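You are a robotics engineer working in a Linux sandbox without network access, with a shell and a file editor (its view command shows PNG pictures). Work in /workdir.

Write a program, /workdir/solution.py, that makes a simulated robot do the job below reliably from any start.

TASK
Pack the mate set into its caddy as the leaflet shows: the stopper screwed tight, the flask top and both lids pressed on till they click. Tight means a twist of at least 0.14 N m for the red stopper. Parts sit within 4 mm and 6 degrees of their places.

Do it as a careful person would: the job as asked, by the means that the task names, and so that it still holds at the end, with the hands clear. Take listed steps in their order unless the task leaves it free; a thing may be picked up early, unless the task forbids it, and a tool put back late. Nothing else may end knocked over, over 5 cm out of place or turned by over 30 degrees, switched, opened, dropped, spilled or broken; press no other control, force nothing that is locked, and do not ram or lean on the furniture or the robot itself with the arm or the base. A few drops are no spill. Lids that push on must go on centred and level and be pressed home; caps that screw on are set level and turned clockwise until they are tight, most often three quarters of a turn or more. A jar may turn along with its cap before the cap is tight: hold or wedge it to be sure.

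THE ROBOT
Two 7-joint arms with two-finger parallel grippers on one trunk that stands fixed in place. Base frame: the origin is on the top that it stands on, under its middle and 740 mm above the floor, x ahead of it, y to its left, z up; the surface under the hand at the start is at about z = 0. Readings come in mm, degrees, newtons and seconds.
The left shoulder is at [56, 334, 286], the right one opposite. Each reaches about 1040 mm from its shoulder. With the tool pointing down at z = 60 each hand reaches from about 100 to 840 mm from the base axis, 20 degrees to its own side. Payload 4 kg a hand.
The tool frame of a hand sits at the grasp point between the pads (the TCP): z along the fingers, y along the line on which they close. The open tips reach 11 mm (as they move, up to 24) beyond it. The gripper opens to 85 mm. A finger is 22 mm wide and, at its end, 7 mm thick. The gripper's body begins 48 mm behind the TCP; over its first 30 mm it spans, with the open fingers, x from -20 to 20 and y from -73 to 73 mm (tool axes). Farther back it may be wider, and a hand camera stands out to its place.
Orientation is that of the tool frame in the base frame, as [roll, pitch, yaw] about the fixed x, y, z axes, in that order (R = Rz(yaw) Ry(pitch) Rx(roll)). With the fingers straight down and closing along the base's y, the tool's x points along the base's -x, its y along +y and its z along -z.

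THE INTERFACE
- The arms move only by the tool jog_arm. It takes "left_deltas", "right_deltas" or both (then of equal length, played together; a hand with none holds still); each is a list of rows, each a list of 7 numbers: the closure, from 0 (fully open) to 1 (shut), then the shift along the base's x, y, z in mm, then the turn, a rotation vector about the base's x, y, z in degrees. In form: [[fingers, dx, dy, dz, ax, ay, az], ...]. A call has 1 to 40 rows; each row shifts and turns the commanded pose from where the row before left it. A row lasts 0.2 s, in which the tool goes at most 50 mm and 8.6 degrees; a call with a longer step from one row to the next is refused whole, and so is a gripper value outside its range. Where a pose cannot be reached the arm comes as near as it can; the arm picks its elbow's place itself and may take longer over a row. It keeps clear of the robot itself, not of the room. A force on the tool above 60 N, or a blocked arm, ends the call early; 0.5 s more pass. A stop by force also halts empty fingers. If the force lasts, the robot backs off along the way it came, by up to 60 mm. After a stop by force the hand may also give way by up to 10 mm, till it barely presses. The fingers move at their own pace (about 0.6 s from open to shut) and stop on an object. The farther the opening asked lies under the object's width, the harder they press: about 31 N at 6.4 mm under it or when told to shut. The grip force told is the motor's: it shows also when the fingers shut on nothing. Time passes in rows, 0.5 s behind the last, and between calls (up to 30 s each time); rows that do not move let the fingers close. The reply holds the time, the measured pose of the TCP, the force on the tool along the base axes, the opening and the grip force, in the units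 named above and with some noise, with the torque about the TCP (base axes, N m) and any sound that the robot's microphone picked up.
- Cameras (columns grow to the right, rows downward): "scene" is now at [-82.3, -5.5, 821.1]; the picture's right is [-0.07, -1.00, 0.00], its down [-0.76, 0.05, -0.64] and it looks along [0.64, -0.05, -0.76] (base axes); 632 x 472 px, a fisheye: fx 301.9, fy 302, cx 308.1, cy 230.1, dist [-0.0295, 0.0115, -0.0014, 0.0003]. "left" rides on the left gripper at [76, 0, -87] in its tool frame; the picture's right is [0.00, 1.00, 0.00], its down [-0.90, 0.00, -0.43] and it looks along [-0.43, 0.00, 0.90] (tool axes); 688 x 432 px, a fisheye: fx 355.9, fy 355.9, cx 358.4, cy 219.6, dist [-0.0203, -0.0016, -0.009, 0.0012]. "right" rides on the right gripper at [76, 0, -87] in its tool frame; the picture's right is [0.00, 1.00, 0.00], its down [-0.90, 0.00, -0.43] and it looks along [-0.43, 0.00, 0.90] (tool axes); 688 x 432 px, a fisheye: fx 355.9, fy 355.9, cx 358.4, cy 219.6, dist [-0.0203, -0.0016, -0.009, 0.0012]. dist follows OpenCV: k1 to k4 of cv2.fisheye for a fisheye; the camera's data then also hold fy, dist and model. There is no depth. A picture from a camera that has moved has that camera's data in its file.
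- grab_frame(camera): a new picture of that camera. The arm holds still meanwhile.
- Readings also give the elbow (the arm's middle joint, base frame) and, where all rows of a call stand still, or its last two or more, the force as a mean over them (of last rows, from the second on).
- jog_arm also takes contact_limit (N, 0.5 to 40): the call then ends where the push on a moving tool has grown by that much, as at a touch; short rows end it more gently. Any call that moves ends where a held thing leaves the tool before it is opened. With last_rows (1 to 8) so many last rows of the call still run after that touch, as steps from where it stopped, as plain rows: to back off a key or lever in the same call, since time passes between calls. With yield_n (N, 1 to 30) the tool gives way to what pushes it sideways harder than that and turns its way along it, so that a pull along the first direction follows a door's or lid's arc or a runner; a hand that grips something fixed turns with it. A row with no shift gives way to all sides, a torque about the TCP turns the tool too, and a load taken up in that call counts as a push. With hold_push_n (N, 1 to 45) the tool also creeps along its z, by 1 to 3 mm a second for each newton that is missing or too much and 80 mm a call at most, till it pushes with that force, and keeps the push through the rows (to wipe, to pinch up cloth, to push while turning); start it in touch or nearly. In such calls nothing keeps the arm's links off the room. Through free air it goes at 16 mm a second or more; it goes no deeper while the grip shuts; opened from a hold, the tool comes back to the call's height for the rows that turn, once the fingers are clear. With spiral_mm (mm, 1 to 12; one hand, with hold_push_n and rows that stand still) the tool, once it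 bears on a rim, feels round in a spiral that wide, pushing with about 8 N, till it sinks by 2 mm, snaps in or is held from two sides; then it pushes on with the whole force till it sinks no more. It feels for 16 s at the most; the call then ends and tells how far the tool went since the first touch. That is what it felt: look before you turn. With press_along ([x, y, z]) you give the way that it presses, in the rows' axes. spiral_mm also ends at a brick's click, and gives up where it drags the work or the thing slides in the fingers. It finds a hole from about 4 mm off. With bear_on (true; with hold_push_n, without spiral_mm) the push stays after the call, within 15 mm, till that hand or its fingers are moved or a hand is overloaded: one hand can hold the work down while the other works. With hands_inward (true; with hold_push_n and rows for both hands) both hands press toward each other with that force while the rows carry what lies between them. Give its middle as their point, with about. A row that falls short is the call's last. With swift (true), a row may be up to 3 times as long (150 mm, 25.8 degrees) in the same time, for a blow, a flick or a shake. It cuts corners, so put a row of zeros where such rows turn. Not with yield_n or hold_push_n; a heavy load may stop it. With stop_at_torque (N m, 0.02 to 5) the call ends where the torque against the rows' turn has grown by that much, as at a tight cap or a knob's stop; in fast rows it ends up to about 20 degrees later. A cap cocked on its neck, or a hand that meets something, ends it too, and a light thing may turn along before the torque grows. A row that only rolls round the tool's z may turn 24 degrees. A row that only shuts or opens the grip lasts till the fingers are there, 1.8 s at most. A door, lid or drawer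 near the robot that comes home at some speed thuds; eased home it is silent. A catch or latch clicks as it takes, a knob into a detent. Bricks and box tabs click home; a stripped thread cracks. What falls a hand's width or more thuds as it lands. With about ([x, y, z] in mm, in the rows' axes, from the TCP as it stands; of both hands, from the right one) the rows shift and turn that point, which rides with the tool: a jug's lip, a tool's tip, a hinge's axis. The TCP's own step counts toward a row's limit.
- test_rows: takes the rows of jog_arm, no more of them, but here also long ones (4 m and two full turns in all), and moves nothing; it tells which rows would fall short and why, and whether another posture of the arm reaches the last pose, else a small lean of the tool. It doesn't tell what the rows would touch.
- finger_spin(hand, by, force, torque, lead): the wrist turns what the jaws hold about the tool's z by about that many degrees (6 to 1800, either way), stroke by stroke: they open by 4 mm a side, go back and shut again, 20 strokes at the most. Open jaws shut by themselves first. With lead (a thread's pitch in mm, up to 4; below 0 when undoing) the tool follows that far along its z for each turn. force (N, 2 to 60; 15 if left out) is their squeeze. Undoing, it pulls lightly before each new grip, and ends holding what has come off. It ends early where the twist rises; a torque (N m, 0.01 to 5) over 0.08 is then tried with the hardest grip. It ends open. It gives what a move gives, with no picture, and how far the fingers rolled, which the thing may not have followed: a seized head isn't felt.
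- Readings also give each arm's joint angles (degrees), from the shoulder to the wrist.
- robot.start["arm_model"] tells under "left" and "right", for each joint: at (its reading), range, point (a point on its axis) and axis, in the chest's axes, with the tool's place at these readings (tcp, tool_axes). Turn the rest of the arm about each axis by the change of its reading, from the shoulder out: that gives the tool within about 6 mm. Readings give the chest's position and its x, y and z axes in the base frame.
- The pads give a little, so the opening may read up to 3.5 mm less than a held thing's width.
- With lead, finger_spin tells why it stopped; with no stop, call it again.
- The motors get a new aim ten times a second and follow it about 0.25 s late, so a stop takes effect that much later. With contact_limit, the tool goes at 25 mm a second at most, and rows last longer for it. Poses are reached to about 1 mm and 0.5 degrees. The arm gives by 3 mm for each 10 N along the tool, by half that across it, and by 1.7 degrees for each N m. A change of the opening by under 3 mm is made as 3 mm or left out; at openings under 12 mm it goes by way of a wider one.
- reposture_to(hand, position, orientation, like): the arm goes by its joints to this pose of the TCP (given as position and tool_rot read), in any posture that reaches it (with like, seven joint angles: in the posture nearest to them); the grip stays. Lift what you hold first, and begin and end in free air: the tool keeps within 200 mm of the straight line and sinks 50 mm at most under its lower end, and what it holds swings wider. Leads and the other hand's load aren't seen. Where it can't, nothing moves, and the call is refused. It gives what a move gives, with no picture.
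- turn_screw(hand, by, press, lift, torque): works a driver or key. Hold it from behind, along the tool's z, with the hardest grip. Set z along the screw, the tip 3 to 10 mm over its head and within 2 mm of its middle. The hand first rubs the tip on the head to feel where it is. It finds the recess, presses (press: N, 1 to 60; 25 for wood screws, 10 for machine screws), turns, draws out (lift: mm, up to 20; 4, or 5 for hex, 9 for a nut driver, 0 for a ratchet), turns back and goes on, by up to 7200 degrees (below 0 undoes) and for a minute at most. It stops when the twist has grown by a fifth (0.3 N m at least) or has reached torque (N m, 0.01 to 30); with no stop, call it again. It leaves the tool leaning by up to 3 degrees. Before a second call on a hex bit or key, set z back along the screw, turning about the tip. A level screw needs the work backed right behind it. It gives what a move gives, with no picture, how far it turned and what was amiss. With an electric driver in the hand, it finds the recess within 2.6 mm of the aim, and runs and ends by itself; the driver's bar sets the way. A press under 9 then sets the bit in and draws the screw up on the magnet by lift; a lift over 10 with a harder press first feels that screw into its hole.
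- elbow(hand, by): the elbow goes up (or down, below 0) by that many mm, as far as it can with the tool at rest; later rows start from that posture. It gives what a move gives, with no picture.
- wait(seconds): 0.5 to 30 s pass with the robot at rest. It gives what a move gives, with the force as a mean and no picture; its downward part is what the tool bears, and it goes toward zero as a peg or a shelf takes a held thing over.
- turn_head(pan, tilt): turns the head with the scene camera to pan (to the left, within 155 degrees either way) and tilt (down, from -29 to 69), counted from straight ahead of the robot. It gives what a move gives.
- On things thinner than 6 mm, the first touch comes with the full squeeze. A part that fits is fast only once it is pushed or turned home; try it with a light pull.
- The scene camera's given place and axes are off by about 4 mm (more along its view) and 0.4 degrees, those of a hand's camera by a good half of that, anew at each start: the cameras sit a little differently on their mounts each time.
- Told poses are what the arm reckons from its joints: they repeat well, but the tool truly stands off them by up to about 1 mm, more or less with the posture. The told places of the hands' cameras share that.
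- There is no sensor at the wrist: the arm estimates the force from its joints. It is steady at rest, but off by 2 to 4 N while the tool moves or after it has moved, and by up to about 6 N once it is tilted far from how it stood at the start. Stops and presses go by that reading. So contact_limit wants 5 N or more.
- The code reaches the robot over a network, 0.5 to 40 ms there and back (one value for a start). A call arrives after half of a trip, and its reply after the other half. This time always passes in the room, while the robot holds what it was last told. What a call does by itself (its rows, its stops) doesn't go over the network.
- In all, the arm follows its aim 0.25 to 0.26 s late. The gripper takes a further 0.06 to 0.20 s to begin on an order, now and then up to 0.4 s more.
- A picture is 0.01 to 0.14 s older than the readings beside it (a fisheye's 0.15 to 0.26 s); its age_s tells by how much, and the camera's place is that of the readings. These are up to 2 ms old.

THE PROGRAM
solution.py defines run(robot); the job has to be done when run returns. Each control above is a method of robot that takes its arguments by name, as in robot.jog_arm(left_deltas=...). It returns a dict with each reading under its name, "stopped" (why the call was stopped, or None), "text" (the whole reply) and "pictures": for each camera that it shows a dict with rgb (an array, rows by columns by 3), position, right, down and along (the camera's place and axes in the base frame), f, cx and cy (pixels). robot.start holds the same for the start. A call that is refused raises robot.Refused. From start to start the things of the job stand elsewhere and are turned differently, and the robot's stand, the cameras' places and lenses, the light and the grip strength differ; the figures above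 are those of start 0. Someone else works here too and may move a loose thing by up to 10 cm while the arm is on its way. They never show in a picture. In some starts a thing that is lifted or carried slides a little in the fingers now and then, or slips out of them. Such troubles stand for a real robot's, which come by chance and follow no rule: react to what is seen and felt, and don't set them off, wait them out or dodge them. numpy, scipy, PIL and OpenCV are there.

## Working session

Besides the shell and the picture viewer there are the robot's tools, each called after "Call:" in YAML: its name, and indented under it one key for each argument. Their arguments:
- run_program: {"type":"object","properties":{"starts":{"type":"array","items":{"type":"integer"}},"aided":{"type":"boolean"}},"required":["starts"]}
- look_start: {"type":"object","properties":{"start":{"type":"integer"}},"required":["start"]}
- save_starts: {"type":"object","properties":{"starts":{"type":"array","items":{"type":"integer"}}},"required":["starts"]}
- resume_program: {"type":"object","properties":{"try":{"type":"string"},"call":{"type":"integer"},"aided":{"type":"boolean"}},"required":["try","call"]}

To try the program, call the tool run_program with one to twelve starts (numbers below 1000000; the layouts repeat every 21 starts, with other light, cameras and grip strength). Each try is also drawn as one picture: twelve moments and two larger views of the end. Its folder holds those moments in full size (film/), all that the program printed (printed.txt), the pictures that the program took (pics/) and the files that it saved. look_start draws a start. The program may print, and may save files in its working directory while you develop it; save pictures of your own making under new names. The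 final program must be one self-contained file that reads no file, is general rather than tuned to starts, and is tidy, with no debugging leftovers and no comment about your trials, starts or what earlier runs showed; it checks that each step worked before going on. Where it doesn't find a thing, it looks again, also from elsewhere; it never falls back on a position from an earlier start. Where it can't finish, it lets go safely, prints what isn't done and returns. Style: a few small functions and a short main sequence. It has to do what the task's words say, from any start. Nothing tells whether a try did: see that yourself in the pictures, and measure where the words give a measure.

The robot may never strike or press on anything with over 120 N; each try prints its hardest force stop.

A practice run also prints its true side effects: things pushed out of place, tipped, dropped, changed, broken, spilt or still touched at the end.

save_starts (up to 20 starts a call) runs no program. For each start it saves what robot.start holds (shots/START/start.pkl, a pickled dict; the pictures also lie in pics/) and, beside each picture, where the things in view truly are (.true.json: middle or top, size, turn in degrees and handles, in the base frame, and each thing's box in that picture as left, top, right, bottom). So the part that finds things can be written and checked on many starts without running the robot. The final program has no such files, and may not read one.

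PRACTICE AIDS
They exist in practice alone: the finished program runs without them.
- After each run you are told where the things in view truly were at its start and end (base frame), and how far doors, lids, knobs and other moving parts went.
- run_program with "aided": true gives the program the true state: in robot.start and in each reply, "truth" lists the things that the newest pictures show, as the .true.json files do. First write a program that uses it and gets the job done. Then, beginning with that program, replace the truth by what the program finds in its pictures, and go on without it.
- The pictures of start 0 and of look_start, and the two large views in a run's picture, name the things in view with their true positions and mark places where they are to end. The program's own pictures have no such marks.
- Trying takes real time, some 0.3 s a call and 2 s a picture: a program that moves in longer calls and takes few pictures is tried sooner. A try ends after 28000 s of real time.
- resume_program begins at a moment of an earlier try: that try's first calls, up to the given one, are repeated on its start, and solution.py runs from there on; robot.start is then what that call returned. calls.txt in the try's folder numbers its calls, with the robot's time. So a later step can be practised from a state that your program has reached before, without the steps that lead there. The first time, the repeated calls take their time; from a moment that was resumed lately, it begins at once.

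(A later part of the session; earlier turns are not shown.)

```bash
cd /workdir && cat src/a_geom.py src/b_arm.py src/d_parts.py
```

```text
from collections import Counter, namedtuple
from contextlib import suppress
from functools import cached_property
from itertools import combinations, product

import cv2
import numpy as np
from scipy.sparse.csgraph import dijkstra
from scipy.spatial import cKDTree
from scipy.spatial.transform import Rotation

UP = np.array([0.0, 0.0, 1.0])


# ---------------------------------------------------------------- geometry (mm, degrees, 4 x 4 poses)

def norm(v):
    return np.linalg.norm(v, axis=-1)


def unit(v):
    return v / np.maximum(norm(v), 1e-9)[..., None]


def angle(a, b):
    return np.degrees(np.arccos(np.clip((unit(a) * unit(b)).sum(-1), -1, 1)))


def pose(position=(0, 0, 0), axes=np.eye(3)):
    position = np.asarray(position, float)
    out = np.zeros(np.broadcast_shapes(position.shape[:-1], axes.shape[:-2]) + (4, 4))
    out[..., :3, :3], out[..., :3, 3], out[..., 3, 3] = axes, position, 1
    return out


def turn(axis, degrees):
    """Poses that turn about the x, y or z axis (0, 1, 2)."""
    a, i, j = np.radians(degrees), (axis + 1) % 3, (axis + 2) % 3
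    out = np.zeros(np.shape(a) + (4, 4)) + np.eye(4)
    out[..., i, i] = out[..., j, j] = np.cos(a)
    out[..., j, i], out[..., i, j] = np.sin(a), -np.sin(a)
    return out


def upright(position, axis=UP):
    """The pose at a position whose z lies along an axis, by the shortest turn."""
    axis = unit(np.asarray(axis, float))
    heading = np.degrees(np.arctan2(axis[..., 1], axis[..., 0]))
    return pose(position) @ turn(2, heading) @ turn(1, angle(axis, UP)) @ turn(2, -heading)


def apply(poses, points):
    return np.asarray(points, float) @ np.swapaxes(poses[..., :3, :3], -1, -2) + poses[..., None, :3, 3]


def shifted(poses, by):
    return pose(by) @ poses


def about(pivot, motion):
    """The same motion, with its turn made about a point."""
    return pose(pivot) @ motion @ pose(-pivot)


def step_between(a, b):
    """The shift and the rotation vector that lead from one pose to another."""
    return np.r_[b[:3, 3] - a[:3, 3], Rotation.from_matrix(b[:3, :3] @ a[:3, :3].T).as_rotvec(degrees=True)]


def grid(*ranges):
    return [a.ravel() for a in np.meshgrid(*ranges, indexing="ij")]


class Solid:
    """A box (three half sizes) or a cylinder (radius, half height) around a pose."""

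    def __init__(self, place, half, margin=0.0):
        self.place, self.half, self.margin = place, np.array(half, float), margin

    def distance(self, points):
        local = np.abs((points - self.place[:3, 3]) @ self.place[:3, :3])
        sides = [local[..., 0], local[..., 1]] if len(self.half) == 3 else [np.hypot(local[..., 0], local[..., 1])]
        gaps = [side - half for side, half in zip(sides + [local[..., 2]], self.half)]
        outside = np.sqrt(sum(np.maximum(gap, 0) ** 2 for gap in gaps))
        return outside + np.minimum(np.maximum.reduce(gaps), 0) - self.margin


def rod(a, b, radius, margin=0.0):
    a, b = np.asarray(a, float), np.asarray(b, float)
    return Solid(upright((a + b) / 2, b - a), (radius, norm(b - a) / 2), margin)


def clearance(centres, radii, solids, table=0.0):
    """The least gap between each set of balls and the solids or the table; exact up to 60 mm."""
    flat = centres.reshape(-1, 3)
    gaps, squares, widest = flat[:, 2] - table, (flat * flat).sum(1), np.max(radii)
    for solid in solids:
        middle = solid.place[:3, 3]
        near = squares - flat @ (2 * middle) < (norm(solid.half) + solid.margin + widest + 60) ** 2 - middle @ middle
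        gaps[near] = np.minimum(gaps[near], solid.distance(flat[near]))
    return (gaps.reshape(centres.shape[:-1]) - radii).min(-1)


def shortfall(have, want):
    return np.maximum(0, want - have)


# ---------------------------------------------------------------- the arm's shape and reach

OPEN = 85.0
CAMERA = pose((76, 0, -87), np.array([[0, 1, 0], [-0.9026, 0, -0.4305], [-0.4305, 0, 0.9026]]).T)
TWISTS = np.array([0.0, -25, 25, -50, 50, -80, 80])


def tip_reach(width):
    """How far the finger tips stand beyond the TCP at an opening."""
    return np.sqrt(57.15 ** 2 - (width / 2 - 5) ** 2) - 32.1


def hand_balls(width):
    """Balls (x, y, z, radius in the tool frame) that fill the gripper and its camera."""
    y, z = width / 2, tip_reach(width)
    knuckle = np.array([55 + 8 * min(1, width / 40), -63 - width * 0.28])
    half = [(x, y + 3.5, z - back, 3.5) for x in (-8, 0, 8) for back in (3, 10, 18, 26, 34)]
    half += [(x, y + 8, z - back, 5) for x in (-3, 3) for back in (11, 20, 30)]
    half += [(x, y + out, z - back, 8) for x in (-7, 7) for out, back in ((8, 44), (23, 50))]
    half += [(x, *(knuckle * t + (1 - t) * np.array([y + 24, z - 50])), 9) for x in (-6, 6) for t in (0.35, 0.7, 1)]
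    half += [(x, 8 + y / 2, -60, 11) for x in (-9, 9)] + [(0, 24, -82, 21), (0, 45, -82, 14)]
    half += [(-44, 9, -94, 15), (-44, 9, -112, 15), (80, 8, -100, 19), (62, 30, -152, 20)]
    middle = [(-8, 0, -60, 12), (8, 0, -60, 12), (0, 0, -118, 38), (0, 0, -145, 42)]
    middle += [(50, 0, -113, 12), (62, 0, -152, 20)]
    return np.array(half + [(x, -y, z, r) for x, y, z, r in half] + middle)


def wrap(degrees):
    return (degrees + 180) % 360 - 180


class Linkage:
    """An arm whose joints, when all read zero, turn about z, y, z, y, z, y and z."""

    def __init__(self, start, side):
        model, chest = start["arm_model"][side], pose(start["chest position"], np.array(start["chest axes"]).T)
        self.low, self.high = np.array(model["range"]).T
        points, axes, back = [], [], chest
        for point, axis, reading in zip(model["point"], unit(np.array(model["axis"])), model["at"]):
            points.append(apply(back, [point])[0])
            axes.append(back[:3, :3] @ axis)
            undo = Rotation.from_rotvec(-reading * axis, degrees=True).as_matrix()
            back = back @ pose(point, undo) @ pose(-np.array(point))
        tool = back @ pose(model["tcp"], np.array(model["tool_axes"]).T)
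        self.signs = np.sign(np.sum(axes, 1))
        self.shoulder = np.r_[points[0][:2], points[1][2]]
        self.links = np.diff([self.shoulder, points[2], points[3], points[5]], axis=0)
        self.tool = pose(tool[:3, 3] - points[5], np.round(tool[:3, :3]))

    def frames(self, joints):
        """The elbow's and the wrist's place and the tool's pose."""
        a = np.moveaxis(joints * self.signs, -1, 0)
        upper = pose(self.shoulder) @ turn(2, a[0]) @ turn(1, a[1]) @ pose(self.links[0]) @ turn(2, a[2])
        elbow = upper @ pose(self.links[1])
        wrist = elbow @ turn(1, a[3]) @ pose(self.links[2])
        return elbow[..., :3, 3], wrist[..., :3, 3], wrist @ turn(2, a[4]) @ turn(1, a[5]) @ turn(2, a[6]) @ self.tool

    def solve(self, tools, twist):
        """Joint angles for tool poses, given joint 3 and with joint 6 above zero; NaN where there are none."""
        hand = tools @ np.linalg.inv(self.tool)
        goal, (first, second, third) = hand[..., :3, 3] - self.shoulder, self.links
        roll = turn(2, twist * self.signs[2])
        upper = first @ roll[..., :3, :3] + second
        with np.errstate(invalid="ignore"):
            span = (norm(goal) ** 2 - norm(upper) ** 2 - third @ third) / 2 - upper[..., 1] * third[1]
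            a4 = np.degrees(np.arctan2(upper[..., 0], upper[..., 2])
                            + np.arccos(span / third[2] / norm(upper[..., ::2])))
            arm = pose(first) @ roll @ pose(second) @ turn(1, a4) @ pose(third)
            tip = arm[..., :3, 3]
            a2 = np.degrees(np.arctan2(-tip[..., 0], tip[..., 2]) + np.arccos(goal[..., 2] / norm(tip[..., ::2])))
        arm = turn(1, a2) @ arm
        a1 = np.degrees(np.arctan2(goal[..., 1], goal[..., 0]) - np.arctan2(arm[..., 1, 3], arm[..., 0, 3]))
        rest = np.swapaxes((turn(2, a1) @ arm)[..., :3, :3], -1, -2) @ hand[..., :3, :3]
        a5 = np.degrees(np.arctan2(rest[..., 1, 2], rest[..., 0, 2]))
        a6 = np.degrees(np.arccos(np.clip(rest[..., 2, 2], -1, 1)))
        a7 = np.degrees(np.arctan2(rest[..., 2, 1], -rest[..., 2, 0]))
        return wrap(np.stack(np.broadcast_arrays(a1, a2, twist * self.signs[2], a4, a5, a6, a7), -1) * self.signs)

    def slack(self, joints):
        """Degrees left to the nearest joint limit; below zero where a posture can't be had."""
        return np.nan_to_num(np.minimum(joints - self.low, self.high - joints).min(-1), nan=-1.0)

    def limb_balls(self, joints):
        elbow, wrist, tool = self.frames(joints)
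        flange = tool[..., :3, 3] - 185 * tool[..., :3, 2]
        spans = [(self.shoulder, elbow, 8), (elbow, wrist, 7), (wrist, flange, 4)]
        centres = [a + (b - a) * step / n for a, b, n in spans for step in range(1, n + 1)]
        radii = np.array([54] * 6 + [62, 68, 58] + [48] * 4 + [50, 56, 52, 46, 44, 44], float)
        return np.stack(centres, -2), radii, tool


# ---------------------------------------------------------------- the things

PAINTS = {  # hue and saturation, each from and to
    "red": (-20, 11, 0.42, 1), "brown": (13, 27, 0.42, 0.85), "orange": (23, 34, 0.57, 1), "gold": (32, 47, 0.68, 1),
    "green": (64, 135, 0.39, 1), "blue": (170, 235, 0.17, 1), "table": (62, 130, 0.12, 0.3),
    "white": (-60, 55, 0, 0.22), "steel": (-60, 55, 0, 0.33)}
TABLE_COLOUR = np.array([0.935, 1, 0.79])
BOARD = 8.0


def layer(paint):
    """The number of a paint's layer in a view's maps."""
    return 8 + list(PAINTS).index(paint)


def circle(radius, spacing=2.5):
    """Points on a circle round the z axis, and their tangents."""
    a = np.linspace(0, 2 * np.pi, max(8, int(2 * np.pi * radius / spacing)), endpoint=False)
    return radius * np.c_[np.cos(a), np.sin(a), 0 * a], np.c_[-np.sin(a), np.cos(a), 0 * a]


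def polyline(corners, spacing):
    """Points along a line through corners, and their tangents."""
    corners = np.array(corners, float)
    sides = [np.linspace(a, b, int(norm(b - a) / spacing))[1:-1] for a, b in zip(corners, corners[1:])]
    return np.vstack(sides), unit(np.vstack([np.gradient(side, axis=0) for side in sides]))


def joined(pieces):
    return tuple(np.concatenate(column) for column in zip(*pieces))


def evenly(count, *columns):
    """So many rows of the columns, spread evenly."""
    return [column[np.linspace(0, len(column) - 1, count).round().astype(int)] for column in columns]


class Thing:
    """Something on the table. Its key is a point within its main paint; a plain one shows no other paint."""

    place, lost, missed, packed = None, False, (), False
    plain, thin, guesses = False, False, 5000

    @property
    def middle(self):
        return apply(self.place, [UP * self.height / 2])[0]

    def stances(self):
        """The ways in which it may rest, by the height of its key."""
        return [turn(2, np.arange(0, 360, 10))]

    def patterns(self, eyes):
        """For each eye: a turn that faces it, edge points, their tangents, painted spots, their paints,
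        and spots beside it."""
        edges, paints = evenly(150, *self.outline(None)), np.full(len(self.spots), layer(self.paint))
        return np.eye(4), *(column[None] for column in (*edges, self.spots, paints, self.beside))

    def likelihood(self, places, under):
        """How likely it is to rest in each of these places (0 to 1), with things up to so high under it."""
        return 1.0

    def hull(self):
        return apply(self.place, self.outline(None)[0])


class Caddy(Thing):
    HALF = np.array([148.0, 55.0, 23.0])
    POCKETS = {"flask": (-108, 8, 29.9), "green tin": (-36, 12, 26.9), "white tin": (30, 16, 22.8),
               "gourd": (102, 6, 34.2), "straw": (-2, -38, 6.8), "brush": (58, -38, 5.3)}
    name, paint, height, radius, key, plain = "caddy", "brown", 46.0, 55.0, UP * 46, True
    spots = np.stack(grid(np.linspace(-140, 140, 9), (-47, 0, 47), [46.0]), -1)
    beside = np.stack(grid((-175, 175), (-40, 0, 40), [23.0]), -1)

    def solids(self):
        return [Solid(self.place @ pose(UP * self.HALF[2]), self.HALF)]

    def hull(self):
        return np.r_[super().hull(), super().hull() * (1, 1, 0)]

    def outline(self, eye):
        pieces = [polyline(self.HALF * [(-1, -1, 0), (1, -1, 0), (1, 1, 0), (-1, 1, 0), (-1, -1, 0)], 4)]
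        pieces += [(circle(r)[0] + (x, y, 0), circle(r)[1]) for x, y, r in self.POCKETS.values()]
        points, tangents = joined(pieces)
        return points + UP * self.height, tangents


class Cloth(Thing):
    """A heap of cloth, known by the cells of the floor plan that it covers low down and high up."""

    name, paint, plain = "cloth", "blue", True

    def __init__(self, low=(), high=()):
        self.low, self.boxes, self.place = low, [], pose() if len(low) > 100 else None
        for cells, top, fringe in ((low, 45, 8), (high, 115, 28)):
            if len(cells) > 100:
                middle, size, heading = cv2.minAreaRect(np.float32(cells[:, :2]))
                self.boxes.append(Solid(pose((*middle, 0)) @ turn(2, heading), (*(np.array(size) / 2 - fringe), top)))

    def solids(self):
        return self.boxes

    def hull(self):
        return np.r_[self.low, self.low + UP * 40]


class Leaflet(Thing):
    """A board that leans back over its foot plate."""

    FACE = pose((0, -20, 132)) @ turn(0, 60)
    name, paint, height, radius, key, guesses = "leaflet", "white", 265.0, 100.0, np.array([0, 15.0, 195]), 16000
    spots = np.r_[apply(FACE, np.stack(grid(np.linspace(-200, 200, 7), (-40, 20, 80, 140), [0.0]), -1)),
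                  np.stack(grid(np.linspace(-195, 195, 5), [80], [2.0]), -1)]
    beside = np.stack(grid((-170, -60, 60, 170), [-125], [0.0]), -1)

    def solids(self):
        return [Solid(self.place @ self.FACE, (210, 153, 3), 3), Solid(self.place, (210, 96, 4), 3),
                Solid(self.place @ pose((0, 30, 50)), (135, 60, 50)),
                Solid(self.place @ pose((0, 40, 110)), (135, 35, 60))]

    def outline(self, eye):
        foot, top, back = ([(x, y, z) for x in (-210, 210)] for y, z in ((-96, 2), (56, 264), (96, 2)))
        return polyline([foot[0], foot[1], top[1], top[0], foot[0], back[0], back[1], foot[1]], 6)


class Part(Thing):
    """A round part, all told as (radius, height) from its foot: its profile, the circles that show on it and
    circles on which its paints lie, the main paint first. Its bands are the heights between which it may be held."""

    def __init__(self, name, key, bands, profile, rings, coats):
        self.name, self.key, self.bands, self.profile = name, UP * key, bands, np.array(profile, float)
        self.radius, self.height = self.profile.max(0)
        self.rings, self.coats, self.paint, self.thin = rings, coats, next(iter(coats)), bool(self.radius < 10)
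        eyes = apply(pose(UP * self.height / 2) @ turn(1, np.arange(5, 180, 10)), [UP * 400])[:, 0]
        looks = [evenly(48, *self.outline(eye)) + evenly(12, *self.painted(eye)) + evenly(10, self.around(eye))
                 for eye in eyes]
        self.templates = [np.array(column) for column in zip(*looks)]

    def radius_at(self, z):
        return np.interp(z, self.profile[:, 1], self.profile[:, 0], left=0, right=0)

    def solids(self, place=None):
        place = self.place if place is None else place
        radii, heights = self.profile.T
        wide = radii > 0.86 * self.radius
        spans = [(self.radius, heights[wide].min(), heights[wide].max()), (radii[~wide].max(initial=0), 0, self.height)]
        return [Solid(place @ pose(UP * (low + high) / 2), (r, (high - low) / 2)) for r, low, high in spans if r]

    def balls(self, place):
        heights = np.linspace(2, self.height - 2, 2 + int(self.height / 16))
        rims = [circle(max(r - 2, 0.1), 12)[0] + UP * z for z, r in zip(heights, self.radius_at(heights))]
        return np.c_[apply(place, np.vstack(rims)), np.full(sum(map(len, rims)), 2.0)]

    def gap(self, points):
        """How far points in its own frame lie outside it."""
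        corners = np.r_[[(0, 0)], self.profile, [(0, self.height)]]
        skin = np.vstack([np.linspace(a, b, 2 + int(norm(b - a))) for a, b in zip(corners, corners[1:])])
        flat = np.stack([norm(points[..., :2]), points[..., 2]], -1)
        return cKDTree(skin).query(flat)[0] * np.sign(flat[..., 0] - self.radius_at(flat[..., 1]) + 1e-6)

    def shows(self, points, eye):
        rays = points[:, None] + unit(eye - points)[:, None] * (1.5 * 1.3 ** np.arange(18))[:, None]
        return (norm(rays[..., :2]) >= self.radius_at(rays[..., 2]) - 0.3).all(1)

    def outline(self, eye):
        """The edge points that an eye sees, with their tangents; all in the part's own frame."""
        pieces = [(circle(r)[0] + UP * z, circle(r)[1]) for r, z in self.rings]
        radii, heights = self.profile.T
        slopes = np.diff(radii) / np.diff(heights)
        grazed = np.arccos(np.clip((radii[:-1] + slopes * (eye[2] - heights[:-1])) / max(norm(eye[:2]), 1e-6), -1, 1))
        for k, a in enumerate(grazed):
            corner = np.array([*self.profile[k], a])
            spans = [(corner, np.array([*self.profile[k + 1], a]))] if 0 < a < np.pi and abs(slopes[k]) < 2 else []
            if k and tuple(self.profile[k]) not in self.rings and abs(slopes[k - 1:k + 1]).max() < 2:
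                spans.append((corner, np.array([*self.profile[k], grazed[k - 1]])))
            for start, end in spans:
                count = int(round(norm((end - start) * (1, 1, radii[k])) / 2.2))
                shares = (np.arange(count)[:, None] + [[[0.5]], [[0.51]]]) / max(count, 1)
                r, z, off = (start + (end - start) * shares).T
                for a in np.arctan2(eye[1], eye[0]) + np.array([off, -off]):
                    points = np.stack([r * np.cos(a), r * np.sin(a), z], -1)
                    pieces.append((points[:, 0], unit(points[:, 1] - points[:, 0])))
        points, tangents = joined(pieces)
        return points[self.shows(points, eye)], tangents[self.shows(points, eye)]

    def painted(self, eye):
        """The painted spots that face an eye, and their paints."""
        rings = [(circle(r, 6)[0] + UP * z, paint) for paint, coat in self.coats.items() for r, z in coat]
        spots, paints = joined((ring, np.full(len(ring), layer(paint))) for ring, paint in rings)
        wall = norm(spots[:, :2]) > self.radius_at(spots[:, 2]) - 0.5
        rank = self.shows(spots, eye) * 1 + (~wall | (angle(spots * (1, 1, 0), eye) < 62))
        return spots[rank == rank.max()], paints[rank == rank.max()]

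    def around(self, eye):
        """Spots that an eye sees just beside the main paint."""
        ring = circle(self.radius + 7, 3)[0] + self.key
        sights = ring[:, None] + unit(eye - ring)[:, None] * np.arange(-150, 150, 2)[:, None]
        return ring[np.min([solid.distance(sights) for solid in self.solids(np.eye(4))], (0, 2)) > 4]

    def patterns(self, eyes):
        bins = np.minimum(angle(eyes - UP * self.height / 2, UP) // 10, 17).astype(int)
        return turn(2, np.degrees(np.arctan2(eyes[:, 1], eyes[:, 0]))), *(column[bins] for column in self.templates)

    def hull(self):
        return self.balls(self.place)[:, :3]

    def lowest(self, places):
        slants = np.stack([-norm(places[..., :2, 2]), places[..., 2, 2]], -1)
        return places[..., 2, 3] + (slants @ self.profile.T).min(-1)

    def likelihood(self, places, under):
        afloat = np.maximum(np.abs(self.lowest(places) - under / 2) - under / 2 - 1, 0)
        tilts, odds = ((4, 12), (1, 0.8)) if self.thin else ((22, 35, 60, 105, 120), (1, 0.9, 1, 1, 0.85))
        return np.interp(angle(places[..., :3, 2], UP), tilts, odds) / (1 + (afloat / 6) ** 2)

    def stances(self):
        headings = turn(2, np.arange(0, 360, 20 if self.height < 120 else 12))
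        ways = [turn(1, [0]), headings @ turn(1, 144 if "lid" in self.name else 90)]
        ways += [turn(1, [180])] if self.name in ("stopper", "flask top") else []
        return [shifted(way, UP * (BOARD / 2 - self.lowest(way[0]))) for way in ways]


def make_parts():
    lids = [Part(f"{paint} lid", 12, [(14, 26.5), (0, 13.75)],
                 [(r, 0), (r, 13.75), (8, 13.85), (8, 26), (6.7, 28)], [(r, 0), (r, 13.75), (6.7, 28)],
                 {paint: [(r - 7, 13.9), (r, 7)], "brown": [(2, 28)]}) for paint, r in (("green", 27), ("white", 23))]
    return lids + [
        Part("flask", 75, [(40, 140)],
             [(27, 0), (29, 2), (29, 140), (25, 140.1), (25, 146.75), (19, 149), (19, 165)],
             [(27, 0), (29, 140), (25, 146.75), (19, 165), (14.75, 165)],
             {"blue": [(29, z) for z in (12, 70, 128)], "white": [(19, 157)]}),
        Part("stopper", 21, [(13.6, 29)],
             [(12, 0), (14, 2), (14, 13.5), (17.7, 13.6), (17.7, 29)], [(12, 0), (17.7, 13.6), (17.7, 29)],
             {"red": [(17.7, 21), (11, 29)], "white": [(7, 0)]}),
        Part("flask top", 53, [(12, 49.5)],
             [(29, 0), (29, 49.75), (26, 53)], [(29, 0), (29, 49.75), (26, 53)],
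             {"steel": [(29, 45), (19, 53), (8, 53)]}),
        Part("green tin", 45, [(30, 89.5)],
             [(25.25, 0), (26, 2.75), (26, 89.5), (23.5, 89.6), (23.5, 100)],
             [(25.25, 0), (26, 89.5), (23.5, 100)], {"green": [(26, z) for z in (12, 45, 78)]}),
        Part("white tin", 37, [(25, 74)],
             [(21, 0), (22, 2.5), (22, 74), (19.5, 74.1), (19.5, 85)], [(21, 0), (22, 74), (19, 85)],
             {"white": [(22, 12), (22, 38), (22, 64), (10, 85)]}),
        Part("gourd", 30, [(64, 78), (21, 35)],
             [(20, 0), (28.5, 8), (32, 17), (33.3, 28), (31.8, 40), (30, 52), (27, 64.25), (26.5, 78)],
             [(20, 0), (27, 64.25), (26.5, 78), (21.75, 78)], {"brown": [(32, 17), (31.8, 40), (30, 52)]}),
        Part("straw", 123, [(114, 133)],
             [(6, 0), (6, 32.5), (3.5, 35.5), (3.5, 112), (5.7, 114), (5.7, 133), (3.5, 135), (3.5, 168)],
             [(6, 0), (5.7, 114), (5.7, 133), (3.5, 168)],
             {"gold": [(0.1, z) for z in (117, 121, 125, 147, 154, 161)]}),
        Part("brush", 130, [(114, 147)],
             [(4.5, 0), (4.5, 49.5), (1.5, 49.6), (1.5, 108), (5.75, 114), (5.75, 147.5), (4.5, 150)],
             [(4.5, 49.5), (4.5, 150)], {"orange": [(5.75, z) for z in (118, 130, 143)]}),
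    ]
```

```bash
cd /workdir && cat src/e_vision.py src/f_search.py
```

```text
# ---------------------------------------------------------------- measuring by edges

def unblocked(local, balls):
    """Whether the sight from a camera to points passes some balls; all in the camera's frame."""
    balls = balls[balls[:, 2] > 0.3 * norm(balls[:, :3])]
    along = np.minimum(unit(local) @ balls[:, :3].T, norm(local)[..., None])
    return (norm(balls[:, :3]) ** 2 - along ** 2 > (balls[:, 3] + 2.5) ** 2).all(-1)


def softened(rgb):
    return cv2.GaussianBlur(cv2.cvtColor(rgb / np.float32(255), cv2.COLOR_RGB2Lab), (0, 0), 0.7)


class Balance:
    """Learns a camera's colour cast from the commonest colour on the table."""

    CASTS = np.stack(np.meshgrid(*[np.linspace(-0.3, 0.3, 61)] * 2, indexing="ij"), -1)
    ODDS = np.exp(-(CASTS @ (1, -1) / 0.24) ** 2 - (CASTS @ (1, 1) / 0.12) ** 2)

    def __init__(self):
        self.counts = self.ODDS.copy()

    def gains(self, view, spots):
        """Takes in what a view shows at spots on the table, and gives the gains for red, green and blue."""
        spots = spots[view.sees(spots + UP * 3)]
        colours = view.sample(view.rgb, view.project(spots)) if len(spots) else np.zeros((0, 3))
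        colours = colours[(colours.min(1) > 40) & (colours.max(1) < 250)] / TABLE_COLOUR
        self.counts += np.histogram2d(*np.log(colours[:, ::2] / colours[:, 1:2]).T, 61, [(-0.305, 0.305)] * 2)[0]
        red, blue = self.CASTS.reshape(-1, 2)[np.argmax(cv2.GaussianBlur(self.counts, (0, 0), 1.5) * self.ODDS)]
        return np.exp(np.float32([-red, 0, -blue]))


class View:
    """A fisheye picture, the poses of its camera and its hand, and the balls (x, y, z, radius) that block its sight."""

    def __init__(self, picture, place, balls, tool=None):
        self.place, self.tool, self.rgb, self.gains = place, tool, picture["rgb"], np.ones(3, np.float32)
        balls = np.c_[self.local(balls[:, :3]), balls[:, 3]]
        self.blockers = balls[balls[:, 2] > 0.3 * norm(balls[:, :3])]
        self.focal, self.centre = np.array([picture["f"], picture["fy"]]), np.array([picture["cx"], picture["cy"]])
        self.bend = np.r_[picture["dist"][::-1], 1]
        self.grain = max(0.35, np.percentile(norm(np.diff(softened(self.rgb)[::3, 100:-100], axis=1)), 35))

    @cached_property
    def lab(self):
        return softened(self.rgb)

    def local(self, points):
        return (points - self.place[:3, 3]) @ self.place[:3, :3]

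    def pixels(self, local):
        off = np.maximum(np.hypot(local[..., 0], local[..., 1]), 1e-6)
        theta = np.arctan2(off, local[..., 2])
        return self.centre + self.focal * local[..., :2] * (theta * np.polyval(self.bend, theta ** 2) / off)[..., None]

    def project(self, points):
        return self.pixels(self.local(points))

    def sees(self, points, solids=()):
        local = self.local(points)
        pixels, size = self.pixels(local), np.array(self.rgb.shape[1::-1])
        seen = (pixels > 4).all(-1) & (pixels < size - 5).all(-1) & (local[..., 2] > 0.56 * norm(local))
        rays = points[..., None, :] + unit(self.place[:3, 3] - points)[..., None, :] * np.arange(2.0, 300, 9)[:, None]
        return seen & unblocked(local, self.blockers) & (clearance(rays, 0, solids, table=-100) > 1.5)

    @cached_property
    def maps(self):
        """Layers from 0 to 255: edges in eight directions, then each paint."""
        dx, dy = (cv2.Sobel(softened(self.rgb), -1, *way) / 4 for way in ((1, 0), (0, 1)))
        strong = np.maximum(np.sqrt((dx * dx + dy * dy).sum(-1)) / self.grain - 2, 0)
        normal = np.arctan2(2 * (dx * dy).sum(-1), (dx * dx - dy * dy).sum(-1))
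        layers = []
        for a in np.arange(8, dtype=np.float32) * np.pi / 4:
            edge = cv2.dilate(strong / (strong + 10) * np.maximum(np.cos(normal - a), 0) ** 2, np.ones((3, 3)))
            layers.append(1.6 * cv2.GaussianBlur(edge, (0, 0), 1.2) - cv2.blur(edge, (21, 21)))
        colours = np.minimum(self.rgb * self.gains / self.gains.min() / 255, 1)
        hue, rich, _ = cv2.split(cv2.cvtColor(cv2.GaussianBlur(colours, (0, 0), 0.8), cv2.COLOR_RGB2HSV))
        for low, high, pale, deep in PAINTS.values():
            off_hue = np.radians(np.maximum(np.abs(wrap(hue - (low + high) / 2)) - (high - low) / 2, 0)) * rich
            layers.append(np.exp(-(off_hue ** 2 + (rich - np.clip(rich, pale, deep)) ** 2) / 0.045 ** 2))
            layers[-1][(pale == 0) & (self.rgb.max(-1) > 249) & (rich > 0.1)] *= 0.4
        return np.array([np.uint8(255 * np.clip(layer, 0, 1)) for layer in layers])

    def mask(self, things):
        """Leaves the robot and these things out of a search."""
        self.free = np.zeros(self.rgb.shape[:2], np.uint8)
        cv2.circle(self.free, self.centre.astype(int).tolist(), int(self.focal[0] * 0.96), 1, -1)
        for *centre, radius in self.blockers:
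            size = self.focal[0] * np.arcsin(min(1, (radius + 2.5) / norm(centre)))
            cv2.circle(self.free, self.pixels(np.array(centre)).astype(int).tolist(), int(size), 0, -1)
        for thing in things:
            local, cover = self.local(thing.hull()), np.zeros_like(self.free)
            if (local[:, 2] > 0).sum() > 2:
                cv2.fillConvexPoly(cover, cv2.convexHull(self.pixels(local[local[:, 2] > 0]).astype(np.int32)), 1)
            painted = not thing.plain or cv2.dilate(self.maps[layer(thing.paint)], np.ones((5, 5))) > 100
            self.free[(cover > 0) & painted] = 0
        self.free[[0, -1]] = self.free[:, [0, -1]] = 0

    def look_up(self, layers, pixels):
        """What the maps hold at pixels (0 to 1), and whether the sight is free there."""
        columns, rows = np.moveaxis(np.clip(pixels + 0.5, 0, np.array(self.free.shape[::-1]) - 1).astype(int), -1, 0)
        free = self.free[rows, columns]
        return self.maps[layers, rows, columns] * free / 255, free

    def sample(self, image, pixels):
        flat = pixels.reshape(len(pixels), -1, 2).astype(np.float32)
        found = cv2.remap(image, flat, None, cv2.INTER_LINEAR, borderMode=cv2.BORDER_REPLICATE)
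        return found.reshape(pixels.shape[:-1] + image.shape[2:])

    def edges_across(self, pixels, normals, reach):
        """The offsets along each normal at which there is an edge, and how sure each is (0 to 1)."""
        steps = np.arange(-reach - 1, reach + 1.1, 0.5)
        lines = pixels[:, None, None] + normals[:, None, None] * steps[:, None, None]
        lines = lines + (normals[:, ::-1] * (1, -1))[:, None, None] * np.array([-1.3, 0, 1.3])[:, None]
        colours = self.sample(self.lab, lines).mean(2)
        slope = norm(colours[:, 2:] - colours[:, :-2]) / self.grain
        before, at, after = slope[:, :-2], slope[:, 1:-1], slope[:, 2:]
        peak = (at >= before) & (at > after)
        offsets = steps[2:-2] + 0.25 * np.where(peak, (before - after) / np.minimum(before - 2 * at + after, -1e-6), 0)
        strong = np.maximum(at - 1.2, 0)
        return offsets, peak * strong / (strong + 2.5)


def nudge(amounts):
    """The pose for a small shift (mm) and turn (degrees)."""
    return pose(amounts[..., :3]) @ turn(0, amounts[..., 3]) @ turn(1, amounts[..., 4]) @ turn(2, amounts[..., 5])


def fit(thing, place, views, give, solids=(), frame=None, mount_give=0.0):
    """Moves a thing's outline onto the edges in the views.

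    give: how far it may shift and turn along the axes of frame (else the base's, at its middle);
    mount_give: the same for the camera. Gives the pose, the share of the outline that is met in the worst view,
    and the camera's correction.
    """
    frame = pose(apply(place, [UP * thing.height / 2])[0]) if frame is None else frame
    scale, inner = np.r_[give, np.zeros(6) + mount_give], np.linalg.inv(frame) @ place
    state, probes = np.zeros(12), np.r_[np.zeros((1, 12)), np.eye(12) * 0.01]
    widest = max(1.3 * max(give[:3]) * view.focal[0] / norm(view.local(frame[:3, 3])) for view in views)
    for blur in np.geomspace(np.clip(widest, 6, 20), 0.65, 14):
        amounts = (state + probes) * scale
        places, mounts = frame @ nudge(amounts[:, :6]) @ inner, nudge(amounts[:, 6:])
        rows, misses, weights, shares = [np.eye(12)], [-state], [np.ones(12)], []
        for view in views:
            to_camera = np.linalg.inv(view.place @ mounts) @ places
            points, tangents = thing.outline(np.linalg.inv(to_camera[0])[:3, 3])
            seen = view.sees(apply(places[0], points), solids)
            if seen.sum() < 20:
                continue
            pixels = view.pixels(apply(to_camera, points[seen]))
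            along = view.pixels(apply(to_camera[0], (points + tangents)[seen])) - pixels[0]
            normals, length = unit(along[:, ::-1] * (1, -1)), np.minimum(norm(along), 1.0)
            offsets, sure = view.edges_across(pixels[0], normals, int(2.5 * blur + 1))
            pull = sure * np.exp(-0.5 * (offsets / blur) ** 2)
            pick = np.arange(len(pull)), pull.argmax(1)
            rows.append(((pixels[1:] - pixels[0]) * normals).sum(-1).T / 0.01)
            misses.append(offsets[pick])
            weights.append(pull[pick] * length / (2 * blur) ** 2)
            shares.append(np.average(np.minimum(2 * pull[pick], 1), weights=length))
        rows, misses, weights = np.vstack(rows), np.concatenate(misses), np.concatenate(weights)
        state += np.linalg.solve(rows.T * weights @ rows, rows.T @ (weights * misses))
    return frame @ nudge(state[:6] * scale[:6]) @ inner, min(shares, default=0.0), nudge(state[6:] * scale[6:])


# ---------------------------------------------------------------- searching

PITCH, TABLE = 6.0, (670, 400, 400)
FLOOR_PLAN = np.stack(np.meshgrid(np.arange(-240, 1200, PITCH), np.arange(-1100, 1100, PITCH), [0.0]), -1)[:, :, 0]


def paint_plan(paint, region, heights, views):
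    """For each cell in a region of the floor plan, the share of the views that show a paint so high over it."""
    points, plan = (FLOOR_PLAN + np.multiply.outer(heights, UP))[region], np.zeros(region.shape)
    total, count = 0.0, 0.4
    for view in views:
        share, free = view.look_up(layer(paint), view.project(points))
        weight = free * np.minimum(1, 500 / norm(view.local(points))) ** 2
        total, count = total + share * weight, count + weight
    plan[region] = total / count
    return plan


def cells_at(points):
    """The columns and rows of the floor plan under points."""
    cells = np.round((points - FLOOR_PLAN[0, 0])[..., :2] / PITCH).astype(np.int32)
    return np.clip(cells, 0, np.array(FLOOR_PLAN.shape[1::-1]) - 1)


def inset(cells):
    """How far each cell of the floor plan lies inside a patch of cells."""
    return cv2.distanceTransform(np.uint8(cells), cv2.DIST_L2, 3).clip(0, 100) * PITCH


def relief(things):
    """For each cell of the floor plan, the top of what a part could rest on there."""
    tops = np.full(FLOOR_PLAN.shape[:2], BOARD)
    hulls = [thing.hull() for thing in things if thing.plain or thing.packed]
    for hull in sorted(hulls, key=lambda hull: hull[:, 2].max()):
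        cv2.fillConvexPoly(tops, cv2.convexHull(cells_at(hull)), hull[:, 2].max())
    return tops


def find_cloth(region, views):
    """The cloth is the one blue patch that is over twice as wide as the flask."""
    for view in views:
        view.mask([])
    plans = [paint_plan("blue", region, height, views) for height in (10, 65)]
    low, high = (np.uint8(plan > 0.55 * cv2.blur(plans[0], (13, 13)).max()) for plan in plans)
    near = inset(inset(cv2.medianBlur(low, 3)) < 58) < 105
    return Cloth(FLOOR_PLAN[near & (low > 0)], FLOOR_PLAN[near & (high > 0)])


def find_table(view):
    """The table's top as a box: the one of its size that covers most of its paint."""
    view.mask([])
    plan = paint_plan("table", np.ones(FLOOR_PLAN.shape[:2], bool), 0, [view])[::2, ::2] > 0.15
    offsets = np.stack(np.meshgrid(*[np.arange(-66, 67) * 2 * PITCH] * 2, [0]), -1)[:, :, 0]
    fits = []
    for heading in range(0, 180, 2):
        shape = Solid(turn(2, heading), TABLE).distance(offsets) < 0
        cover = cv2.filter2D(plan * 1.0, -1, shape / shape.sum(), borderType=cv2.BORDER_CONSTANT)
        fits.append((cover.max(), heading, FLOOR_PLAN[::2, ::2].reshape(-1, 3)[cover.argmax()]))
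    _, heading, middle = max(fits)
    return Solid(pose(middle) @ turn(2, heading), TABLE)


def evidence(thing, places, views):
    """How well edges and paints bear out a thing at each of the places (0 to 1)."""
    total, count = np.zeros((2, len(places))), np.full(len(places), 0.5)
    keys = apply(places, [thing.key])[:, 0]
    for view in views:
        seen = view.look_up(0, view.project(keys))[1] | (not isinstance(thing, Part)) > 0
        if not seen.any():
            continue
        to_camera = np.linalg.inv(view.place) @ places[seen]
        facing, points, tangents, spots, paints, beside = thing.patterns(np.linalg.inv(to_camera)[:, :3, 3])
        pixels, ahead, spots, beside = (view.pixels(apply(to_camera @ facing, some))
                                        for some in (points, points + tangents, spots, beside))
        normals = np.arctan2(ahead[..., 0] - pixels[..., 0], pixels[..., 1] - ahead[..., 1])
        looks = [view.look_up(np.round(normals * 8 / np.pi).astype(int) % 8, pixels), view.look_up(paints, spots),
                 view.look_up(layer(thing.paint), beside)]
        inside, outside = (found.sum(1) / (free.sum(1) + 0.5) for found, free in looks[1:])
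        met, free = (some.reshape(len(some), 6, -1).sum(2) for some in looks[0])
        edges = (np.sqrt(met * free).sum(1) / (free.sum(1) + 0.5)) ** 2
        weight = (looks[0][1].mean(1) * np.minimum(1, 500 / norm(view.local(keys[seen])))) ** 2
        total[:, seen] += weight * np.array([edges, inside - 0.7 * outside])
        count[seen] += weight
    edges, paint = total / count
    return np.sqrt((edges + 0.05) * np.maximum(paint + 0.3, 0.01) / 1.365)


def distinct(thing, places, scores, count, apart):
    """The best of the places, leaving out those that are like a better one."""
    ends = apply(places, [thing.key, (0, 0, 0), UP * thing.height, (100 * (not isinstance(thing, Part)), 0, 0)])
    left, kept = scores + 1e-6, []
    while len(kept) < count and left.max() > 0:
        kept.append(left.argmax())
        left[norm(ends - ends[kept[-1]]).max(1) < apart] = 0
    return places[kept], scores[kept]


def score(thing, places, views, tops):
    """The evidence for places, weighed by how likely it is that the thing rests there."""
    columns, rows = cells_at(apply(places, [UP * thing.height / 2])[:, 0]).T
    found = np.concatenate([evidence(thing, some, views) for some in np.array_split(places, 1 + len(places) // 1500)])
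    return found * thing.likelihood(places, cv2.dilate(tops, np.ones((9, 9)))[rows, columns])


def search(thing, views, region, known):
    """The likeliest places of a thing over a region of the floor plan, with their scores, the best first."""
    dice, guesses, tops = np.random.default_rng(0), [], relief(known if isinstance(thing, Part) else [])
    for view in views:
        view.mask([other for other in known if not thing.thin or other.thin or isinstance(other, Leaflet)])
    for stances in thing.stances():
        keys, stride = apply(stances, [thing.key])[:, 0], 1 + int(thing.radius / 40)
        in_hole = thing.thin and len(stances) == 1
        rise = (tops - BOARD) * (not in_hole)
        plan = paint_plan(thing.paint, region, keys[0, 2] + rise, views)
        plan = cv2.GaussianBlur(plan, (0, 0), thing.radius / PITCH / 2.5)[::stride, ::stride].ravel()
        cells = (FLOOR_PLAN + np.multiply.outer(rise, UP))[::stride, ::stride].reshape(-1, 3)
        best = np.argsort(-plan)[:min(thing.guesses // len(stances), 1500, 1 + (plan > 0.35 * plan.max()).sum())]
        guesses.append(shifted(stances, cells[best, None] - keys * (1, 1, 0)).reshape(-1, 4, 4))
    places = np.concatenate(guesses + [[thing.place]] * (thing.place is not None))
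    places, scores = distinct(thing, places, score(thing, places, views, tops), 24, max(10, thing.radius / 2))
    stir = np.array([3, 3, 2.5, *[min(6, 400 / thing.height)] * 3] if isinstance(thing, Part) else [8, 8, 0, 0, 0, 3])
    for size in (1.5, 1.5, 1, 1, 0.7, 0.7, 0.5, 0.3):
        stirs = nudge(dice.normal(0, size, (len(places), 14, 6)) * stir)
        tries = about(apply(places, [thing.key]), stirs) @ places[:, None]
        tries[:, 0] = places
        scores = score(thing, tries.reshape(-1, 4, 4), views, tops).reshape(len(places), -1)
        places, scores = tries[np.arange(len(places)), scores.argmax(1)], scores.max(1)
    return distinct(thing, places, scores, 4, max(25, thing.radius))
```

```bash
cd /workdir && cat src/g_motion.py
```

```text
# ---------------------------------------------------------------- moving an arm

POLE = [rod((0, 0, 0), (0, 0, 130), 50), rod((-15, 0, 100), (-40, 0, 760), 40), rod((-70, 0, 740), (-70, 0, 880), 80),
        Solid(pose((-300, 0, 450)), (280, 10, 450))]
REST = np.array([-60.0, -5, 0, 100, 0, 75])
LIMB_MARGIN, TRAVEL_MARGIN, LEAST_BEND = 12.0, 20.0, 14.0


class Setback(Exception):
    """A step didn't work, and may be tried afresh."""


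def approach(heading, lean, roll, back):
    """Tool poses that point at the origin from so far back, leaning from upright towards a heading."""
    return turn(2, heading) @ turn(1, lean + 180) @ turn(2, roll) @ pose(-np.multiply.outer(back, UP))


def leg(a, b):
    """Postures close together from one to another."""
    return np.linspace(a, b, 3 + int(np.abs(b - a).sum() / 3))


class Arm(Linkage):
    def __init__(self, cell, side):
        super().__init__(cell.robot.start, side)
        self.cell, self.side, self.mount, self.balance = cell, side, CAMERA, Balance()
        self.closure, self.load, self.grip, self.gripped, self.chances = 0.0, None, None, 0.0, 0

    def read(self, what):
        return np.array(self.cell.reply[f"{self.side}_{what}"], float)

    @property
    def joints(self):
        return self.read("joint angles")

    @property
    def at(self):
        return pose(self.read("position"), Rotation.from_euler("xyz", self.read("tool_rot"), degrees=True).as_matrix())

    @property
    def other(self):
        return next(arm for arm in self.cell.arms if arm is not self)

    def solids(self, joints=None):
        elbow, wrist, tool = self.frames(self.joints if joints is None else joints)
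        return [rod(self.shoulder * (1, 1, 0), self.shoulder, 5, 55), rod(self.shoulder, elbow, 5, 70),
                rod(elbow, wrist, 5, 60), rod(wrist, apply(tool, [(0, 0, -150)])[0], 5, 45),
                Solid(tool @ pose((0, 0, -45)), (18, 68, 58), 5), Solid(tool @ pose((60, 0, -125)), (32, 44, 40), 8)]

    def balls(self):
        centres, radii, _ = self.limb_balls(self.joints)
        hand, column = hand_balls(self.read("width")), np.linspace(self.shoulder * (1, 1, 0), self.shoulder, 6)
        return np.c_[np.r_[centres, column, apply(self.at, hand[:, :3])], np.r_[radii, [48] * 6, hand[:, 3]]]

    def limb_room(self, joints, solids):
        centres, radii, _ = self.limb_balls(joints)
        room = np.minimum(clearance(centres[..., 1:, :], radii[1:], solids),
                          clearance(centres[..., 12:, :], radii[12:], self.solids()[:1]))
        return np.minimum(room - LIMB_MARGIN, (centres[..., 0] + 260).min(-1))

    def hand_room(self, tools, balls, solids, table=0.0):
        return clearance(apply(tools, balls[:, :3]), balls[:, 3], solids + self.solids()[:1], table)

    def obstacles(self, *without):
        return self.cell.solids(*without) + POLE + self.other.solids()

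    def room(self, joints):
        """The free air round the arm in each posture, and round its load even if that slides."""
        balls, solids, tools = hand_balls(self.read("width")), self.obstacles(), self.frames(joints)[2]
        room = np.minimum(self.limb_room(joints, solids) + LIMB_MARGIN / 2, self.hand_room(tools, balls, solids, BOARD))
        for holding in (tools, shifted(tools, -UP * 30)) if self.load else ():
            room = np.minimum(room, self.hand_room(holding, self.load.balls(self.grip), solids, BOARD))
        return room

    def postures(self, paths, solids):
        """For each path of tool poses, the handiest posture at each of its poses, and a cost (inf: none)."""
        joints = self.solve(paths[:, None], TWISTS[:, None])
        slack, bent = self.slack(joints).min(-1), joints[..., 5].min(-1)
        smooth = np.abs(np.diff(joints, axis=-2, prepend=joints[..., :1, :])).max((-1, -2)) < 45
        usable = (slack > 6) & smooth & (bent > LEAST_BEND)
        room = np.full(slack.shape, -1.0)
        room[usable] = self.limb_room(joints[usable], solids).min(-1)
        effort = np.abs(joints[..., 0, :] - self.joints) @ (1, 1, 1, 1, 0.7, 0.7, 0.7)
        cost = (effort / 250 + np.abs(TWISTS) / 100 + shortfall(slack, 25) / 12 + shortfall(room, 35) / 15
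                + shortfall(bent, 30) / 10 + shortfall(100, joints[..., 0, 0]) / 25)
        cost = np.where(room > 0, cost, np.inf)
        best = np.arange(len(paths)), cost.argmin(1)
        return joints[best], cost[best]

    def flaws(self, joints, ends):
        """A cost for each posture on a way between two ends: for passing close to things, and for tilting the load."""
        joints = np.r_[ends, joints]
        tools, room = self.frames(joints)[2], self.room(joints)
        from_ends = norm(tools[:, None, :3, 3] - tools[:2, :3, 3])
        wanted = np.minimum(TRAVEL_MARGIN, (room[:2] - 1.5 + 0.15 * from_ends).min(1))
        tilts = angle((tools @ self.grip)[:, :3, 2], UP) if self.load else 0 * room
        oddness = np.c_[-joints[:, 1], -joints[:, 5], tools[:, 2, 3] / 10]
        usual = (oddness <= np.maximum((35, -LEAST_BEND, 60), oddness[:2].max(0) + 3)).all(1)
        cost = shortfall(room, wanted) + shortfall(tilts[:2].max() + 30, tilts) / 10
        return np.where(usual & (room >= np.minimum(wanted - 3, 8)), cost, np.inf)[2:]

    def overhead(self, ends):
        """Postures that hold the tool at various heights over the line between two ends."""
        plain = np.linspace(*ends, 5)
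        tools = self.frames(plain)[2]
        chord = pose(np.linspace(tools[0, :3, 3], tools[-1, :3, 3], 5), tools[:, :3, :3])
        lifts = np.multiply.outer([0, 25, 50, 80, 120, 170, 230, 300], UP)
        found = self.solve(shifted(np.r_[tools, chord[1:-1]][:, None], lifts), np.r_[plain, plain[1:-1]][:, 2:3])
        return found[self.slack(found) > 3]

    def explore(self, ends):
        """The postures of some way between two ends, found by growing a tree of free moves from each."""
        def grow(tree, target):
            branch = min(tree, key=lambda branch: norm(branch[-1] - target))
            line = leg(branch[-1], target)
            free = np.isfinite(np.r_[self.flaws(line, ends), np.inf]).argmin()
            if free == len(line) or free > 5:
                tree.append(branch + [line[-1 if free == len(line) else free - 3]])
            return free == len(line)

        dice, trees = np.random.default_rng(0), [[[end]] for end in ends]
        for _ in range(400):
            joints = trees[0][int(len(trees[0]) * dice.random() ** 0.5)][-1]
            stirs = dice.normal(0, 1, (20, 7)) * (70, 70, 70, 12, 12, 25, 15) * dice.uniform(0.3, 1.3)
            targets = self.solve(self.frames(joints)[2] @ nudge(stirs), joints[2] * 0.8 + stirs[:, 6])
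            targets = targets[self.slack(targets) > 3]
            targets = targets[np.isfinite(self.flaws(targets, ends))]
            if len(targets):
                novelty = cKDTree([branch[-1] for branch in trees[0]]).query(targets)[0]
                grow(trees[0], targets[novelty.clip(0, 60).argmax()])
            if grow(trees[1], trees[0][-1][-1]):
                return np.array(trees[0][-1] + trees[1][-1][:-1])
            trees.reverse()
        return ends

    def shortest(self, ends, stops):
        """The shortest way between two ends, by some of the stops, that runs well clear; None if none is found."""
        stops, checked = np.r_[ends, stops], set()
        spans, flaws = stops[:, None] - stops, self.flaws(stops, ends)
        efforts = 1.5 + np.abs(spans).max(-1) / 18 + (norm(spans) / 90) ** 2
        costs = efforts + np.maximum.outer(flaws, flaws)
        for _ in range(200):
            totals, onward = dijkstra(np.where(np.isfinite(costs), costs, 0), indices=1, return_predecessors=True)
            if not np.isfinite(totals[0]):
                break
            way = [0]
            while way[-1] != 1:
                way.append(onward[way[-1]])
            fresh = set(zip(way, way[1:])) - checked
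            if not fresh:
                return stops[way]
            checked |= fresh
            for a, b in fresh:
                costs[a, b] = costs[b, a] = efforts[a, b] + self.flaws(leg(stops[a], stops[b]), ends).max()
        return None

    def route(self, goal):
        ends = np.array([self.joints, goal])
        way = self.shortest(ends, self.overhead(ends))
        return self.shortest(ends, self.explore(ends)) if way is None else way

    def hop(self, joints, tool):
        """Goes to a nearby posture by the joints or, where the robot won't, by rows along the same curve."""
        try:
            self.do("reposture_to", hand=self.side, position=tool[:3, 3].tolist(), like=joints.tolist(),
                    orientation=Rotation.from_matrix(tool[:3, :3]).as_euler("xyz", degrees=True).tolist())
        except self.cell.robot.Refused:
            curve = np.r_[[self.at], self.frames(np.linspace(self.joints, joints, 36)[1:-1])[2], [tool]]
            self.jog([step_between(a, b) for a, b in zip(curve, curve[1:])] + [np.zeros(6)])
        if self.cell.reply["stopped"] or norm((self.at - tool)[:3, 3]) > 15 or np.abs(self.joints - joints).max() > 45:
            raise Setback(f"the {self.side} arm didn't get where it was sent")

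    def travel(self, goal, tool=None):
        """Goes to a posture; False if there is no way."""
        way = self.route(goal)
        if way is None:
            return False
        stops = np.vstack([np.linspace(a, b, 2 + int(np.abs(b - a).max() / (50 if self.load else 70)))[1:]
                           for a, b in zip(way, way[1:])])
        for stop in stops[:-1]:
            self.hop(stop, self.frames(stop)[2])
        self.hop(goal, self.frames(goal)[2] if tool is None else tool)
        return True

    def go(self, paths, costs, keep_off=()):
        """Goes to the start of the best of these paths, and tells which it is."""
        usable = np.flatnonzero(np.isfinite(costs))
        joints, effort = self.postures(paths[usable], self.obstacles() + list(keep_off))
        total = costs[usable] + effort
        total[np.isfinite(total)] += np.where(self.room(joints[np.isfinite(total), 0]) < 3, np.inf, 0)
        for _ in range(min(3, len(total))):
            best = total.argmin()
            if np.isfinite(total[best]) and self.travel(joints[best, 0], paths[usable[best], 0]):
                return usable[best]
            total += 4 * np.exp(-np.nan_to_num(norm(joints[:, 0] - joints[best, 0])) / 80)
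            total[best] = np.inf
        raise Setback(f"the {self.side} arm finds no way")

    def park(self):
        if np.abs(self.joints[:6] - REST).max() > 12:
            self.travel(np.r_[REST, np.clip(self.joints[6], -150, 150)])

    def do(self, control, **arguments):
        reply = self.cell.reply = getattr(self.cell.robot, control)(**arguments)
        self.cell.snapped |= "snap" in str(reply.get("heard"))
        if self.load and self.read("width") < self.gripped / 2:
            part, self.load = self.load, None
            part.place, part.lost = self.at @ self.grip, True
            raise Setback(f"the {part.name} slipped out of the fingers")
        return reply

    def jog(self, rows, **options):
        rows = [[self.closure, *map(float, row)] for row in rows]
        return self.do("jog_arm", **{f"{self.side}_deltas": rows}, **options)

    def slide(self, goal, step=20.0, **options):
        """Moves the tool straight to a pose."""
        whole = step_between(self.at, goal)
        count = int(min(38, 1 + max(norm(whole[:3]) / step, norm(whole[3:]) / 5)))
        return self.jog([whole / count] * count + [np.zeros(6)], **options)

    def feel(self, shift, force=8, step=4):
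        """Moves the tool slowly until it touches; True if it did."""
        count = min(40, 1 + int(norm(shift) / step))
        return bool(self.jog([np.r_[shift / count, 0, 0, 0]] * count, contact_limit=force)["stopped"])

    def fingers(self, width):
        self.closure = float(np.clip(1 - width / OPEN, 0, 1))
        return self.jog([np.zeros(6)] * 3)

    def look(self):
        self.do("wait", seconds=0.5)
        picture, self.cell.last = self.cell.robot.grab_frame(camera=self.side)["pictures"][self.side], self
        axes = Rotation.from_matrix(np.c_[picture["right"], picture["down"], picture["along"]]).as_matrix()
        tool = pose(self.read("position"), axes @ CAMERA[:3, :3].T)
        view = View(picture, tool @ self.mount, self.cell.robot_balls(), tool)
        view.gains = self.balance.gains(view, FLOOR_PLAN[self.cell.region()][::9])
        return view

    def look_at(self, target, distance, prefer, *without):
        """Looks at a point from a free spot about so far off; prefer gives a cost for camera poses."""
        heading, lean, roll, extra = grid(range(0, 360, 45), (3, 20, 35, 50), range(0, 360, 60), (0, 50, 120))
        tools = pose(target) @ approach(heading, lean, roll, distance + extra)
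        cameras = tools @ self.mount
        sights = target + unit(cameras[:, None, :3, 3] - target) * np.arange(25, distance + 80, 12)[:, None]
        room = self.hand_room(tools, hand_balls(self.read("width")), self.obstacles(), BOARD)
        hidden = shortfall(clearance(sights, 0, self.obstacles(*without)), 15)
        costs = extra / 70 + lean / 40 + hidden / 5 + prefer(cameras)
        self.go(tools[:, None], np.where(room > TRAVEL_MARGIN, costs, np.inf))
        return self.look()
```

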